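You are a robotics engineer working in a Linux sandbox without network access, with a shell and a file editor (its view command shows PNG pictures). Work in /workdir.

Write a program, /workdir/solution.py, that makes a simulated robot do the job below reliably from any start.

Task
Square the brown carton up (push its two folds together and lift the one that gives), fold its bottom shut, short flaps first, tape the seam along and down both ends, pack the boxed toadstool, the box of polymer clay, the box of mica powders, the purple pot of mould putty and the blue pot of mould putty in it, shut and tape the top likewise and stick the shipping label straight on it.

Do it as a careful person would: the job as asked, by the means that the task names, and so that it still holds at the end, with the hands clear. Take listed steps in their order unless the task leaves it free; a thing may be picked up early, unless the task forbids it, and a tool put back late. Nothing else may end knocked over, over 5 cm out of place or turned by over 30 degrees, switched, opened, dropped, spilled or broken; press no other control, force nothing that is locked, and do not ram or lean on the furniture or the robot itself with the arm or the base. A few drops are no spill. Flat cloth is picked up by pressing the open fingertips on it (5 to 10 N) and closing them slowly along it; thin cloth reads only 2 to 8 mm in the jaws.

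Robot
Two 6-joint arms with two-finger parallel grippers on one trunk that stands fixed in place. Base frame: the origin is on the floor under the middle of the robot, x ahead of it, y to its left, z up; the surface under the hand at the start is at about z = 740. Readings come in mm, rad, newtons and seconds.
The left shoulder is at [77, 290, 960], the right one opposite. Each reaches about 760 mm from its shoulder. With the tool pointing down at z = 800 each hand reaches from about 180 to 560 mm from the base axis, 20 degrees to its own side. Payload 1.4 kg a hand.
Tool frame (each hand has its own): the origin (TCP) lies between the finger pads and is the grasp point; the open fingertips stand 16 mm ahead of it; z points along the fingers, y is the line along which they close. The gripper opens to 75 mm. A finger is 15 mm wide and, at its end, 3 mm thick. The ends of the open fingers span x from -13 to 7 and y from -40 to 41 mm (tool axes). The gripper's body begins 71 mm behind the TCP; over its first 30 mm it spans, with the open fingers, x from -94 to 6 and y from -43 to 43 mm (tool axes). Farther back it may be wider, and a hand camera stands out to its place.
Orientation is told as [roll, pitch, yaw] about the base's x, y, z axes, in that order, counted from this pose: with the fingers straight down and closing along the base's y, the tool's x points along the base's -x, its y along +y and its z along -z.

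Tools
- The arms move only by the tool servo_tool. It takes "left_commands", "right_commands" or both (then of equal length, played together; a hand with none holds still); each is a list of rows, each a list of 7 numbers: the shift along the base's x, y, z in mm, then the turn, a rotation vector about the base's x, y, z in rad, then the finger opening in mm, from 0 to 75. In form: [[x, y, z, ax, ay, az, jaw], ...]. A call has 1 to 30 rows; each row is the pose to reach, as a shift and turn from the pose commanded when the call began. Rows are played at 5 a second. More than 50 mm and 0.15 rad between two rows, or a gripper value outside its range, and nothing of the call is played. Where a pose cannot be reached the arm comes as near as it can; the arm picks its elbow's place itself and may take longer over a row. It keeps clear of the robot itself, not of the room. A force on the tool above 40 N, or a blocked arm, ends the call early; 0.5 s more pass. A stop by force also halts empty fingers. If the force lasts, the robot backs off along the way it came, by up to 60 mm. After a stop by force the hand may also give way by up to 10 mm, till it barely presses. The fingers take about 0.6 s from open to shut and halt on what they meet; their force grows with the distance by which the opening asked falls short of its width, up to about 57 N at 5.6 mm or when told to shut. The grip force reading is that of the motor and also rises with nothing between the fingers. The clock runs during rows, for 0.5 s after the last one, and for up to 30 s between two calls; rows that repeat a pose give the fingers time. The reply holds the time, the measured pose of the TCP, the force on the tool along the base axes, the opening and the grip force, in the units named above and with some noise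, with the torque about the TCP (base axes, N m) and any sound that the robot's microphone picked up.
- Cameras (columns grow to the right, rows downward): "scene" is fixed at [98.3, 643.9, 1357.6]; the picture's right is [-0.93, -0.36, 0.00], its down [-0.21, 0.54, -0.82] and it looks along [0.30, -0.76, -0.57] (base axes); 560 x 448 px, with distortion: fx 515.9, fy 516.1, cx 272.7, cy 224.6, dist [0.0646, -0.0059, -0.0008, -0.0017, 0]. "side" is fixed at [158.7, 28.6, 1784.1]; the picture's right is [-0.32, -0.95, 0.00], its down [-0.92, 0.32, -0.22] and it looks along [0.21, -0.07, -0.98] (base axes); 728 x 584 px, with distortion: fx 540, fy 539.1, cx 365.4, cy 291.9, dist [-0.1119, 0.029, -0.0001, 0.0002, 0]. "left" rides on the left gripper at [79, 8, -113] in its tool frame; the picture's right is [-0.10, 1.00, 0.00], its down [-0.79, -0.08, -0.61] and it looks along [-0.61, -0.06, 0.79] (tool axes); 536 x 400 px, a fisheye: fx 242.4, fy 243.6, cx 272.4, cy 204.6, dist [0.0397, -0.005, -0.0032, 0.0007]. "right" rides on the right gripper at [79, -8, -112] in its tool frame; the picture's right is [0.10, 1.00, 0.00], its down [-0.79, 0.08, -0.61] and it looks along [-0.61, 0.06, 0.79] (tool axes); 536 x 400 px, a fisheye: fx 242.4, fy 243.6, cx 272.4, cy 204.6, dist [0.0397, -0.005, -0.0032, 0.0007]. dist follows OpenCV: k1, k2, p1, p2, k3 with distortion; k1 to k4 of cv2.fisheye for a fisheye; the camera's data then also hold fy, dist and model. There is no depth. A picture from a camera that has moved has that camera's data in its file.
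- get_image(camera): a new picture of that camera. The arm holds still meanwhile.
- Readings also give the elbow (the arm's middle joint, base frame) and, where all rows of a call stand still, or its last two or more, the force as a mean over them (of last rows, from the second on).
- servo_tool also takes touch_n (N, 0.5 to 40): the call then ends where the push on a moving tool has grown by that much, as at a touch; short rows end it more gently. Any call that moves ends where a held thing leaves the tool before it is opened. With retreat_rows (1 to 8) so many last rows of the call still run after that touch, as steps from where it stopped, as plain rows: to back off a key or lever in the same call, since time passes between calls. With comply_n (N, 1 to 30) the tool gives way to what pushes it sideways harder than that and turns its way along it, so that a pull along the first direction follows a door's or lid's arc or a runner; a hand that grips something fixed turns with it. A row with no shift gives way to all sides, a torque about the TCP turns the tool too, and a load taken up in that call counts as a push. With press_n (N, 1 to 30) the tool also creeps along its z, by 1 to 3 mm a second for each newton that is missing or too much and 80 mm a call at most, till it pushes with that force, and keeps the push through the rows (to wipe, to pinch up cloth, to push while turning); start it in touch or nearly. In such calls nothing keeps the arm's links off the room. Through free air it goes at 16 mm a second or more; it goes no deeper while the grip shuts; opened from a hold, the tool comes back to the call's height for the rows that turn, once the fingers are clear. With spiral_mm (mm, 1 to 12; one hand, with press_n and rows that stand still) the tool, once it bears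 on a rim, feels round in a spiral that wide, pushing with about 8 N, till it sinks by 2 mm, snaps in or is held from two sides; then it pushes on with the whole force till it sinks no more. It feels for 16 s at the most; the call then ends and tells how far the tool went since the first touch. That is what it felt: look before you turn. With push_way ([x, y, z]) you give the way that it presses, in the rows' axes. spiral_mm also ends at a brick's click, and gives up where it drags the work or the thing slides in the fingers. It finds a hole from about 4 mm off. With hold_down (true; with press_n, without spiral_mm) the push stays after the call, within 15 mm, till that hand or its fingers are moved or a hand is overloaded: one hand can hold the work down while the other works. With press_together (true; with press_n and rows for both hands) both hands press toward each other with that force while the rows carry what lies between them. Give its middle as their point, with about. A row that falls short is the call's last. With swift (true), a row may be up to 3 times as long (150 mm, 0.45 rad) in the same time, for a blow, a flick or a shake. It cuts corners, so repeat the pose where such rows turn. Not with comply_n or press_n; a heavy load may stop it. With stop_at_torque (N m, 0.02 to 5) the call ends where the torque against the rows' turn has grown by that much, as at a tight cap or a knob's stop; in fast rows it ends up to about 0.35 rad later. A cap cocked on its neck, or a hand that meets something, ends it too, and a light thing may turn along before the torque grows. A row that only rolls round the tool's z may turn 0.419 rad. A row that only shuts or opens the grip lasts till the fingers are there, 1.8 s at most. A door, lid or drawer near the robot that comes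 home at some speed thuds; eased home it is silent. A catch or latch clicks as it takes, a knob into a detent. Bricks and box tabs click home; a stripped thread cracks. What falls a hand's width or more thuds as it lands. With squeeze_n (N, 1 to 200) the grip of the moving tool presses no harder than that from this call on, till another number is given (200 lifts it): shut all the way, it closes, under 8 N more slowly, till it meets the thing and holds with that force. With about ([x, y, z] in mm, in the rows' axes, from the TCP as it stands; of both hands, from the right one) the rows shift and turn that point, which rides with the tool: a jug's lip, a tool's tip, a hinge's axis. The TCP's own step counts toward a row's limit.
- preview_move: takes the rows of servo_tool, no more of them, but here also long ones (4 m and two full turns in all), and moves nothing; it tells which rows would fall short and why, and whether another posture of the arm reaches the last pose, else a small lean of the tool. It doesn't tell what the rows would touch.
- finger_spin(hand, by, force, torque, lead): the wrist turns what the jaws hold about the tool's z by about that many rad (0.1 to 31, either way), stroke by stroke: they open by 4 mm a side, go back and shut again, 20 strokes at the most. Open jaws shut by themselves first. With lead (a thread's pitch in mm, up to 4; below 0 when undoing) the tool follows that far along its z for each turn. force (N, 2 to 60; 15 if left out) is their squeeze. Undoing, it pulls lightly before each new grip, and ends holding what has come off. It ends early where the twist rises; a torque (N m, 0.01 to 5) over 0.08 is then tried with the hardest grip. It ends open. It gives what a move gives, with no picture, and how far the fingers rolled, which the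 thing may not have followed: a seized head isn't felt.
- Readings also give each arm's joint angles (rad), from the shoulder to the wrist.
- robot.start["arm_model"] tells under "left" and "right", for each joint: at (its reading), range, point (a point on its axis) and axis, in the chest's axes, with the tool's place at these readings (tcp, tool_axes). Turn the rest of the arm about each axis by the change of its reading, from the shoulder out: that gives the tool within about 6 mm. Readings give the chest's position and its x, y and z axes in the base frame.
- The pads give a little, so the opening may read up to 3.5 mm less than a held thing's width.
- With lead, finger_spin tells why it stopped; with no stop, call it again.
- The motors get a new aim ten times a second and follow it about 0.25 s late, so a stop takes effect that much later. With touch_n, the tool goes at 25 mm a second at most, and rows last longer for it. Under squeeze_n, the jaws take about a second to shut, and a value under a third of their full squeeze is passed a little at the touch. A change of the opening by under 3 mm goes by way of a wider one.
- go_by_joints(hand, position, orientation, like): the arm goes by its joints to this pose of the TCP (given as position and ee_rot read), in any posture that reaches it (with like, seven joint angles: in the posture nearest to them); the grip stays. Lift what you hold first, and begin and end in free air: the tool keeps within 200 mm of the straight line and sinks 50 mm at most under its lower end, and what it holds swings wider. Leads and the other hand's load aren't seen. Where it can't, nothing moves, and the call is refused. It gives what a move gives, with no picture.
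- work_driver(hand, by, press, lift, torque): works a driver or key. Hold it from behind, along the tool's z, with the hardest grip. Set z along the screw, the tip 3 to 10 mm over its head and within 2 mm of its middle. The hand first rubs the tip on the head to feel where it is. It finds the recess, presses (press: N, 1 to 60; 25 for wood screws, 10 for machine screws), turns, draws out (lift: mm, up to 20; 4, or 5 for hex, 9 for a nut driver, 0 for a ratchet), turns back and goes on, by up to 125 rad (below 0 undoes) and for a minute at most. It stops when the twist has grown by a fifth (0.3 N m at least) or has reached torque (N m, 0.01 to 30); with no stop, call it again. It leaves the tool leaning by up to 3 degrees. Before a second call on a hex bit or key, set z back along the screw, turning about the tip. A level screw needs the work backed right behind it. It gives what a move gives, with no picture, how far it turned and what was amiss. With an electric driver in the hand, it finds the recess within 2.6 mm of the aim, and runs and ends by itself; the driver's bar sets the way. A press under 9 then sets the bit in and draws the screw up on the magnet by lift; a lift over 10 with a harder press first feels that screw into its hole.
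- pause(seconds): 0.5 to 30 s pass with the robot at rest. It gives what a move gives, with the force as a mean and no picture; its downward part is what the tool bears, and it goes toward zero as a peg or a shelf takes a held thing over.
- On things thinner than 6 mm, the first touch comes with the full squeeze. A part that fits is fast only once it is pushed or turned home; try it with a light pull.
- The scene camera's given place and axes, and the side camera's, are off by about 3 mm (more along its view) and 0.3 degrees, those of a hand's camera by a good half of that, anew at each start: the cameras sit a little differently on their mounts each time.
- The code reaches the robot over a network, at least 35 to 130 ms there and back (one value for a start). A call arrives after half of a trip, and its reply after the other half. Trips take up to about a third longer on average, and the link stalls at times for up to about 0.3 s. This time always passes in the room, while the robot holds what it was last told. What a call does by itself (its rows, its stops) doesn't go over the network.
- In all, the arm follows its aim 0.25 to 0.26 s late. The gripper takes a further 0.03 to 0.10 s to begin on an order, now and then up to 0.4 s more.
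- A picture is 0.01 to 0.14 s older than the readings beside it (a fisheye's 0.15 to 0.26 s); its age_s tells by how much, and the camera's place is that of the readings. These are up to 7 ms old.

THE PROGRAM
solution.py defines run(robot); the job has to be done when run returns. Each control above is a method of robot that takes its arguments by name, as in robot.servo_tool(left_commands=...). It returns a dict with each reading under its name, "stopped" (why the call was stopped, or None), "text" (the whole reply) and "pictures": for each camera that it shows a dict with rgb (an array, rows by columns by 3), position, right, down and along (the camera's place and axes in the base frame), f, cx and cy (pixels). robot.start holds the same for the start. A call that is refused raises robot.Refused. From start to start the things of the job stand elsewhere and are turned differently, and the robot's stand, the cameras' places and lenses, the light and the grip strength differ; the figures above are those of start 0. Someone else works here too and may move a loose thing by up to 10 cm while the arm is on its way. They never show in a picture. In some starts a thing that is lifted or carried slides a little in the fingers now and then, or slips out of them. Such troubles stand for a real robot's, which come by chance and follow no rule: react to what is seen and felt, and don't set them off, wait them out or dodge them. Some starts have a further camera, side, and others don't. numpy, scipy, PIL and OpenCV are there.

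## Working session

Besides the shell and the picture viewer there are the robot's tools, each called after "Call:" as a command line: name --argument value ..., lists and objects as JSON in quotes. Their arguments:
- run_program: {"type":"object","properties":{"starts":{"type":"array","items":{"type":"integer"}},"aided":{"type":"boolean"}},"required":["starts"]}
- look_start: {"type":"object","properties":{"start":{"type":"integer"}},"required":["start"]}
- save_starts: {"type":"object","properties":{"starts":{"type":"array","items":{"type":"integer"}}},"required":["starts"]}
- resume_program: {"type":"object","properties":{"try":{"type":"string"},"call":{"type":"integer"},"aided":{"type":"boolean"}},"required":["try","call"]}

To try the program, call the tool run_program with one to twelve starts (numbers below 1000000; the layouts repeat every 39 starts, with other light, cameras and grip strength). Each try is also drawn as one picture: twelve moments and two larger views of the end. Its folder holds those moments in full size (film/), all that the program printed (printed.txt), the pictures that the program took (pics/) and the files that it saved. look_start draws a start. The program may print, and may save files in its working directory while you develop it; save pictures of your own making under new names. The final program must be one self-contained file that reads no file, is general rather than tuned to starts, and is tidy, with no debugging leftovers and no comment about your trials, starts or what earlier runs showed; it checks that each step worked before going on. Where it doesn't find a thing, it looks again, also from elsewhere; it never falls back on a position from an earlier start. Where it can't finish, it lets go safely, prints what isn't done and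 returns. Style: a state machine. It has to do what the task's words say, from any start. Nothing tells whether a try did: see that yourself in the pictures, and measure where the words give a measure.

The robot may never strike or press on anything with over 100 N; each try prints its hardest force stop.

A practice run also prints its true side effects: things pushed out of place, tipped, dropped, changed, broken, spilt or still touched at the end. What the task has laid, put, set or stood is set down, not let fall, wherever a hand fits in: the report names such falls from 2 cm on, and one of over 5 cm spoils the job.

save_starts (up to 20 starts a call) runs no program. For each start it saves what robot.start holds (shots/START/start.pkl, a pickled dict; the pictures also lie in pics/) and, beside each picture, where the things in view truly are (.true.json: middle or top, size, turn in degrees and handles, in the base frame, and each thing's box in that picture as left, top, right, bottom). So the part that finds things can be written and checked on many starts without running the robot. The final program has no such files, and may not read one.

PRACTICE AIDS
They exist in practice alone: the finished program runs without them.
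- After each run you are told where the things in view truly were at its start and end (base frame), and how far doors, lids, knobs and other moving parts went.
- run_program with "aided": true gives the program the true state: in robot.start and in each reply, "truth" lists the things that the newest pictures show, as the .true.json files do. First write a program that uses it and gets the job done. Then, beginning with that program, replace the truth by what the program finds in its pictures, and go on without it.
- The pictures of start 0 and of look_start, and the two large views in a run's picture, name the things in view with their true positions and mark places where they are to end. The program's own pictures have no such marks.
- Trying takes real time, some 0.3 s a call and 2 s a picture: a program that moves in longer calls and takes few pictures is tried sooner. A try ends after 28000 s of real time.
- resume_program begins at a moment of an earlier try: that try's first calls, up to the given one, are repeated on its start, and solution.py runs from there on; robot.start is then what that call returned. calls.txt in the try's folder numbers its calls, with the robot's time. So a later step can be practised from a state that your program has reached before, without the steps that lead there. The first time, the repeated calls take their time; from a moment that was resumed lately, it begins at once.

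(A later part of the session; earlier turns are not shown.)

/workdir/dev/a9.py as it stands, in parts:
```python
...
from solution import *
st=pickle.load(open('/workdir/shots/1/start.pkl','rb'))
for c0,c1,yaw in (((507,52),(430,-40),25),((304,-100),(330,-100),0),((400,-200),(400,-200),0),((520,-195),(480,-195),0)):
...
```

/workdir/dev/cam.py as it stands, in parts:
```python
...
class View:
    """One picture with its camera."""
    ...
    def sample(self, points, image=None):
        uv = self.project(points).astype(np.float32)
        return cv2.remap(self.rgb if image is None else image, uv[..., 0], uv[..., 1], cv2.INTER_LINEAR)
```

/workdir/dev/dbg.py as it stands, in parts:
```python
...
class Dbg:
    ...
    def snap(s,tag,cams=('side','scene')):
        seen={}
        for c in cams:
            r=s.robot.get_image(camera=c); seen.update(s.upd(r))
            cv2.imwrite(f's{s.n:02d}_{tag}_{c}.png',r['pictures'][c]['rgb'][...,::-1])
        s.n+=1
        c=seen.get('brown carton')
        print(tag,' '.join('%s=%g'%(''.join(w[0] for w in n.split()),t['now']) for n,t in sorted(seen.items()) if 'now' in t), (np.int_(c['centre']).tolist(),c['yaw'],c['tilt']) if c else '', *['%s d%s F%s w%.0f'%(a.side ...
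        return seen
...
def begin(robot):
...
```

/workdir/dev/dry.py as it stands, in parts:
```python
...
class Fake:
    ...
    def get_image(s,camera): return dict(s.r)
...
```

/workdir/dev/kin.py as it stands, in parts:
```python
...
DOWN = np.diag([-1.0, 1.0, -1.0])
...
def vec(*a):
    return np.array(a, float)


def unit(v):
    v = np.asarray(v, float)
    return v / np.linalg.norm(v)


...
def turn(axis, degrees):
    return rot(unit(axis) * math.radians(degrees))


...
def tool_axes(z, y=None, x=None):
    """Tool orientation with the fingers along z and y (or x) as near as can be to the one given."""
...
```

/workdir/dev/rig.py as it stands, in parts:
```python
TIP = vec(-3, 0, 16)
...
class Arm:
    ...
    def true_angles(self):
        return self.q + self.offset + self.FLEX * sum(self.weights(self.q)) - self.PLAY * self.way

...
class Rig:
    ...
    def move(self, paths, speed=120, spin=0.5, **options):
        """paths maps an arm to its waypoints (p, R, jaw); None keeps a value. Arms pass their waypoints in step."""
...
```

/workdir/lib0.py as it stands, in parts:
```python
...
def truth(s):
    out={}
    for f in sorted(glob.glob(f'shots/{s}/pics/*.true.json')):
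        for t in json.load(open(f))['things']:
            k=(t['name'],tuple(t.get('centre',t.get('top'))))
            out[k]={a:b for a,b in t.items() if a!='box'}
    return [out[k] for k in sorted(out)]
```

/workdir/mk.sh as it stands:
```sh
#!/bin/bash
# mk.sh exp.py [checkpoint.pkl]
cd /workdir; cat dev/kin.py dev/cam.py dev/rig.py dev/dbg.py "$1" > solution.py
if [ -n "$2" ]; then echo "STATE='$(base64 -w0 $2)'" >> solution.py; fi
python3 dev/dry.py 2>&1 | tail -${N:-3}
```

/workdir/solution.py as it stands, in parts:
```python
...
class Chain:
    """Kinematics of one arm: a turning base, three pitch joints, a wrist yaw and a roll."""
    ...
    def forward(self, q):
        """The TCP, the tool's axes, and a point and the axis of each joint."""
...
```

View /workdir/pics/a.png

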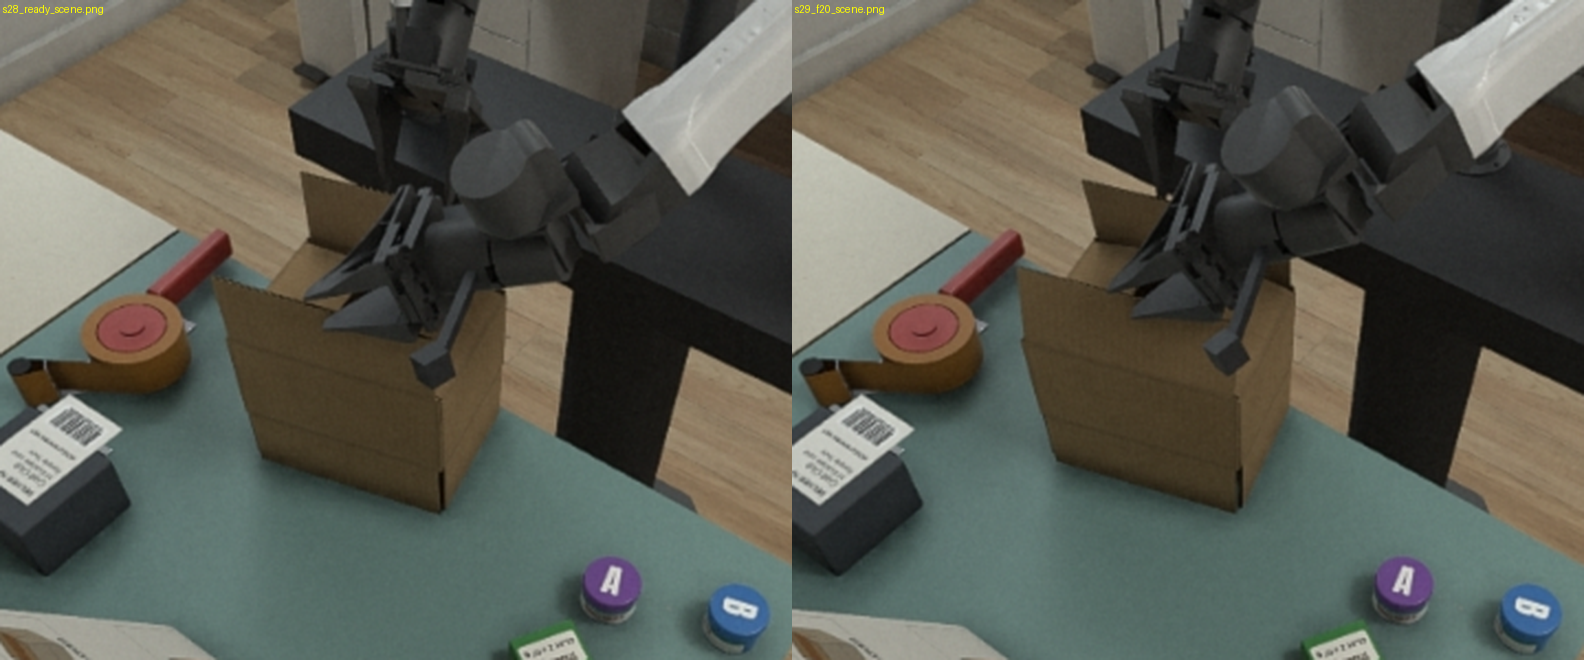

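```bash
cd /workdir && cat lib0.py; python3 - <<'E'
from lib0 import truth
T=truth(3)
for t in T:
    if 'flap' not in t['name']: print({k:v for k,v in t.items() if k not in('box','box_px')})
E
grep -n "table\|x0" dev/a[2-7].py | head -20
```

```text
import json,glob,pickle,numpy as np
def truth(s):
    out={}
    for f in sorted(glob.glob(f'shots/{s}/pics/*.true.json')):
        for t in json.load(open(f))['things']:
            k=(t['name'],tuple(t.get('centre',t.get('top'))))
            out[k]={a:b for a,b in t.items() if a!='box'}
    return [out[k] for k in sorted(out)]
{'name': 'box of mica powders', 'centre': [521.0, 131.0, 756.0], 'size': [76.0, 36.0, 32.0], 'yaw': 147.0, 'tilt': 0, 'foot_top_z': [740.0, 772.0]}
{'name': 'box of polymer clay', 'centre': [295.0, 237.0, 757.0], 'size': [62.0, 54.0, 34.0], 'yaw': 101.0, 'tilt': 0, 'foot_top_z': [740.0, 774.0]}
{'name': 'boxed toadstool', 'centre': [372.0, 129.0, 761.0], 'size': [72.0, 52.0, 42.0], 'yaw': -9.0, 'tilt': 0, 'foot_top_z': [740.0, 782.0]}
{'name': 'brown carton', 'centre': [454.0, -55.0, 742.0], 'size': [210.0, 101.0, 4.0], 'yaw': -109.0, 'tilt': 0, 'foot_top_z': [740.0, 743.0]}
{'name': 'brown carton back wall', 'centre': [405.0, -196.0, 751.0], 'moves': 'turns', 'axis': [-0.95, 0.33, 0.0], 'pivot': [370.0, -296.0, 749.0], 'now': 178.0, 'shut_open': [90.0, 0.0]}
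{'name': 'brown carton inside', 'top': [411.0, -40.0, 818.0], 'size': [198.0, 138.0], 'yaw': -109.0}
{'name': 'brown carton left wall', 'centre': [463.0, -26.0, 748.0], 'moves': 'turns', 'axis': [-0.95, 0.33, 0.0], 'pivot': [439.0, -97.0, 749.0], 'now': 2.0, 'shut_open': [90.0, 0.0]}
{'name': 'pot of mould putty', 'centre': [392.0, 237.0, 761.0], 'size': [54.0, 54.0, 42.0], 'yaw': 87.0, 'tilt': 0, 'foot_top_z': [740.0, 782.0]}
{'name': 'pot of mould putty', 'centre': [539.0, 247.0, 761.0], 'size': [54.0, 54.0, 42.0], 'yaw': -63.0, 'tilt': 0, 'foot_top_z': [740.0, 782.0]}
{'name': 'shipping label', 'centre': [684.0, -383.0, 815.0], 'size': [76.0, 114.0, 0.0], 'yaw': -68.0, 'tilt': 0, 'foot_top_z': [814.0, 816.0]}
dev/a4.py:26:x0,y0,y1=P[:,0].min(),P[:,1].min(),P[:,1].max(); print('table',x0,y0,y1,P[:,0].max())
dev/a4.py:27:L+=[(vec(x0,y0+20,740),vec(x0,y1-20,740),X),(vec(x0+10,y1,740),vec(x0+380,y1,740),-Y),(vec(x0+10,y0,740),vec(x0+500,y0,740),Y)]
dev/a5.py:26:x0,y0,y1=P[:,0].min(),P[:,1].min(),P[:,1].max(); print('table',x0,y0,y1,P[:,0].max())
dev/a5.py:27:L+=[(vec(x0,y0+20,740),vec(x0,y1-20,740),X),(vec(x0+10,y1,740),vec(x0+380,y1,740),-Y),(vec(x0+10,y0,740),vec(x0+500,y0,740),Y)]
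```

```bash
cd /workdir && cat > dev/a10.py <<'E'
import sys,pickle; sys.path.insert(0,'/workdir'); sys.path.insert(0,'/workdir/dev')
from cam import *
ims=[]
xs=np.arange(800,100,-3.); ys=np.arange(400,-620,-3.)
P=np.stack(np.broadcast_arrays(xs[:,None],ys[None],750.),-1)
for s in range(20):
    st=pickle.load(open(f'/workdir/shots/{s}/start.pkl','rb')); v=View(st['pictures']['side'])
    im=v.sample(P).astype(float); im=np.clip(im*110/im.mean(),0,255).astype(np.uint8)
    for x in range(200,800,100):
        for y in range(-600,400,100): cv2.circle(im,(int((400-y)/3),int((800-x)/3)),2 if y==0 and x==400 else 1,(255,255,0) if y else (255,0,255),-1)
    cv2.putText(im,str(s),(3,16),0,.6,(255,255,0),2); ims.append(im)
cv2.imwrite('/workdir/pics/a.png',np.vstack([np.hstack(ims[i:i+4]) for i in range(0,20,4)])[...,::-1])
E
python3 dev/a10.py
```

```text
(no output)
```

View /workdir/pics/a.png

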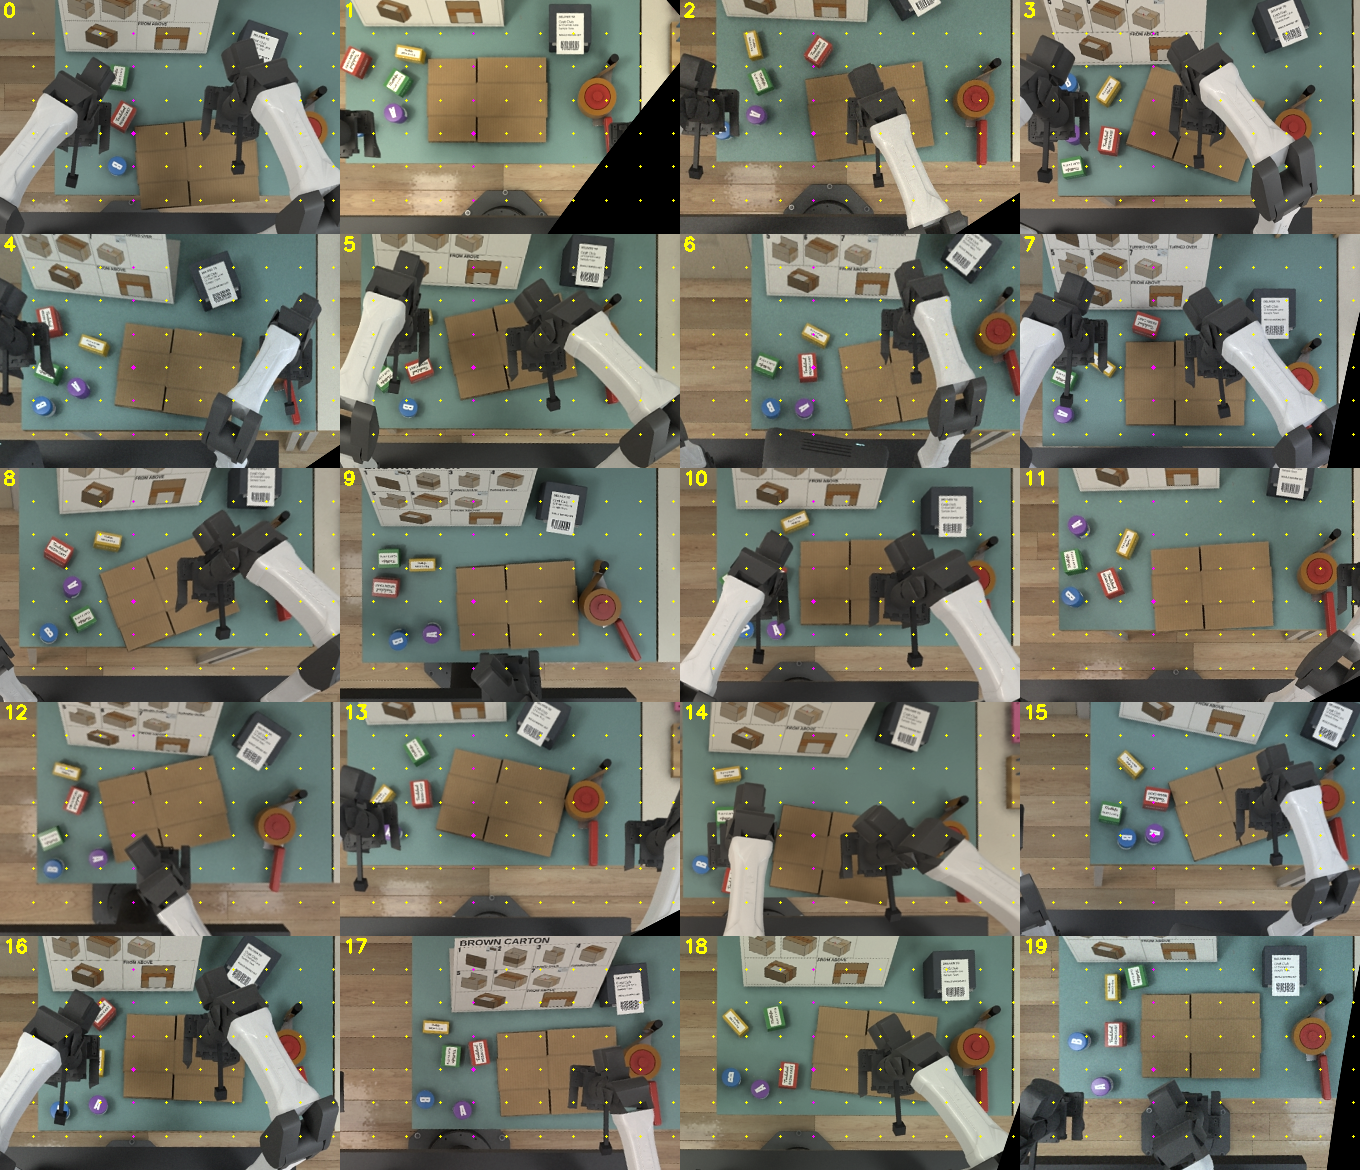

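```bash
cd /workdir && cat > dev/e13.py <<'E'
def run(robot):
    robot,rig,L,R,D=begin(robot); log=[]
    CAM=vec(79,-8,-112); along=unit([-.61,.06,.79])
    def look(eye,target):
        d=unit(target-eye); A=tool_axes(d,x=-Z); B=tool_axes(along,x=X); Rt=A@B.T
        return (eye+Rt@(TIP-CAM),Rt,75)
    p=vec(380,110,880)
    for k,(yaw,jaw) in enumerate(((0,75),(90,75),(90,0),(-90,0),(-90,75))):
        rig.move({L:[(p,turn(Z,yaw)@DOWN,jaw)]*3,R:[look(vec(380,-130,960),vec(380,110,1060))]})
        r=robot.get_image(camera='right'); log.append((r['pictures']['right'],L.true_angles(),R.true_angles(),R.read_pose,jaw))
    for jaw in (0,75):
        rig.move({L:[(vec(380,0,960),tool_axes(vec(.2,-1,0),x=-Z),jaw)]*3,R:[look(vec(410,-150,960),vec(380,0,1030))]})
        r=robot.get_image(camera='right'); log.append((r['pictures']['right'],L.true_angles(),R.true_angles(),R.read_pose,jaw))
    pickle.dump(log,open('log.pkl','wb'))
E
./mk.sh dev/e13.py
```

```text
time 26.000000000000004
```

Call:
run_program --starts '[1]' --aided true

```text
start 1: the program ran to its end; ended at 30 s after 19 calls; force stops 0; side effects: none; picture: runs/020_start1/film.png
truly, at the start (base frame, mm): brown carton middle [505.0, 35.0, 742.0], turned -90.0 degrees; boxed toadstool middle [611.0, 346.0, 761.0], turned 155.0 degrees; brown carton inside top [460.0, 35.0, 818.0], turned -90.0 degrees; box of polymer clay middle [553.0, 222.0, 757.0], turned -32.0 degrees; box of mica powders middle [638.0, 186.0, 756.0], turned -100.0 degrees; pot of mould putty middle [460.0, 227.0, 761.0], turned 107.0 degrees; pot of mould putty middle [417.0, 336.0, 761.0], turned 16.0 degrees; shipping label middle [675.0, -285.0, 815.0], turned -90.0 degrees; brown carton left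 bottom flap middle [420.0, 65.0, 748.0], turned to 0.0 degrees (shut 90.0, open 0.0); red tape gun middle [469.0, -378.0, 769.0], turned 6.0 degrees; brown carton front bottom flap middle [416.0, 35.0, 742.0], turned to 0.0 degrees (shut 90.0, open 0.0); brown carton left wall middle [505.0, 65.0, 748.0], turned to 2.0 degrees (shut 90.0, open 0.0); brown carton left top flap middle [590.0, 65.0, 748.0], turned to 0.0 degrees (shut 90.0, open 0.0); brown carton right bottom flap middle [420.0, -145.0, 744.0], turned to -0.0 degrees (shut 90.0, open 0.0); brown carton front top flap middle [594.0, 35.0, 742.0], turned to 0.0 degrees (shut 90.0, open 0.0); brown carton back bottom flap middle [416.0, -115.0, 751.0], turned to 0.0 degrees (shut 90.0, open 0.0)
truly, at the end (base frame, mm): brown carton middle [505.0, 35.0, 742.0], turned -90.0 degrees; boxed toadstool middle [611.0, 346.0, 761.0], turned 155.0 degrees; brown carton inside top [460.0, 35.0, 818.0], turned -90.0 degrees; box of polymer clay middle [553.0, 222.0, 757.0], turned -32.0 degrees; box of mica powders middle [638.0, 186.0, 756.0], turned -100.0 degrees; pot of mould putty middle [460.0, 227.0, 761.0], turned 107.0 degrees; pot of mould putty middle [417.0, 336.0, 761.0], turned 16.0 degrees; shipping label middle [675.0, -285.0, 815.0], turned -90.0 degrees; brown carton left bottom flap middle [420.0, 65.0, 748.0], turned to 0.0 degrees (shut 90.0, open 0.0); brown carton front bottom flap middle [416.0, 35.0, 742.0], turned to 0.0 degrees (shut 90.0, open 0.0); brown carton back bottom flap middle [416.0, -115.0, 751.0], turned to 0.0 degrees (shut 90.0, open 0.0); brown carton left wall middle [505.0, 65.0, 748.0], turned to 2.0 degrees (shut 90.0, open 0.0); brown carton back wall middle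 [505.0, -115.0, 751.0], turned to 178.0 degrees (shut 90.0, open 0.0); brown carton left top flap middle [590.0, 65.0, 748.0], turned to 0.0 degrees (shut 90.0, open 0.0); brown carton front top flap middle [594.0, 35.0, 742.0], turned to 0.0 degrees (shut 90.0, open 0.0); brown carton back top flap middle [594.0, -115.0, 751.0], turned to 0.0 degrees (shut 90.0, open 0.0)
truly, parts that move: brown carton left bottom flap turns from 90 (shut) to 0 (open) degrees: 0 at the start, 0 to 0 on the way, 0 at the end; brown carton front bottom flap turns from 90 (shut) to 0 (open) degrees: 0 at the start, 0 to 0 on the way, 0 at the end; brown carton left wall turns from 90 (shut) to 0 (open) degrees: 2 at the start, 2 to 2 on the way, 2 at the end; brown carton left top flap turns from 90 (shut) to 0 (open) degrees: 0 at the start, 0 to 0 on the way, 0 at the end; brown carton right bottom flap turns from 90 (shut) to 0 (open) degrees: -0 at the start, -0 to -0 on the way, -0 at the end; brown carton front top flap turns from 90 (shut) to 0 (open) degrees: 0 at the start, 0 to 0 on the way, 0 at the end; brown carton back bottom flap turns from 90 (shut) to 0 (open) degrees: 0 at the start, 0 to 0 on the way, 0 at the end; brown carton back wall turns from 90 (shut) to 0 (open) degrees: 178 at the start, 178 to 178 on the way, 178 at the end
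```

```bash
cd /workdir && cat > dev/a11.py <<'E'
import sys; sys.path.insert(0,'/workdir')
from solution import *
st=pickle.load(open('shots/1/start.pkl','rb')); cl,cr=Chain(st,'left'),Chain(st,'right')
ims=[]
for k,(pic,ql,qr,(pr,Rr),jaw) in enumerate(pickle.load(open('runs/020_start1/log.pkl','rb'))):
    if k in(4,): continue
    v=View(pic); p,R=cr.forward(qr)[:2]; v.p=p+R@Rr.T@(v.p-pr); v.R=R@Rr.T@v.R
    p,R=cl.forward(ql)[:2]; print(k,R.T@(v.p-p))
    a=np.arange(-150,130,.5); b=np.arange(-230,40,.5); A,B=np.meshgrid(a,b)
    if k==0: P=np.stack([A,0*A,B],-1)
    elif k<3: P=np.stack([0*A,A,B],-1)
    elif k<5: P=np.stack([0*A-60,A,B],-1)
    else: P=np.stack([A,B+100,0*A-70],-1)
    im=v.sample(P@R.T+p); im=(255*(im/255.)**.55).astype(np.uint8)
    for x in range(-140,130,20):
        cv2.putText(im,str(x),(2*(x+150)-10,12),0,.3,(255,255,0))
        for z in range(-220,40,20):
            cv2.circle(im,(2*(x+150),2*(z+230)),1,(255,0,0),-1); cv2.putText(im,str(z+100*(k>4)),(0,2*(z+230)),0,.3,(255,255,0))
    ims.append(im)
cv2.imwrite('pics/a.png',np.vstack([np.hstack(ims[:3]),np.hstack(ims[3:])])[...,::-1])
E
python3 dev/a11.py
```

```text
0 [  -0.2 -241.7  -60.4]
1 [237.4  -9.  -62.4]
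2 [236.6  -9.4 -63.4]
3 [-242.5   -5.6  -66.3]
5 [ -4.7  -0.6 169.9]
6 [ -5.2  -1.1 170.1]
```

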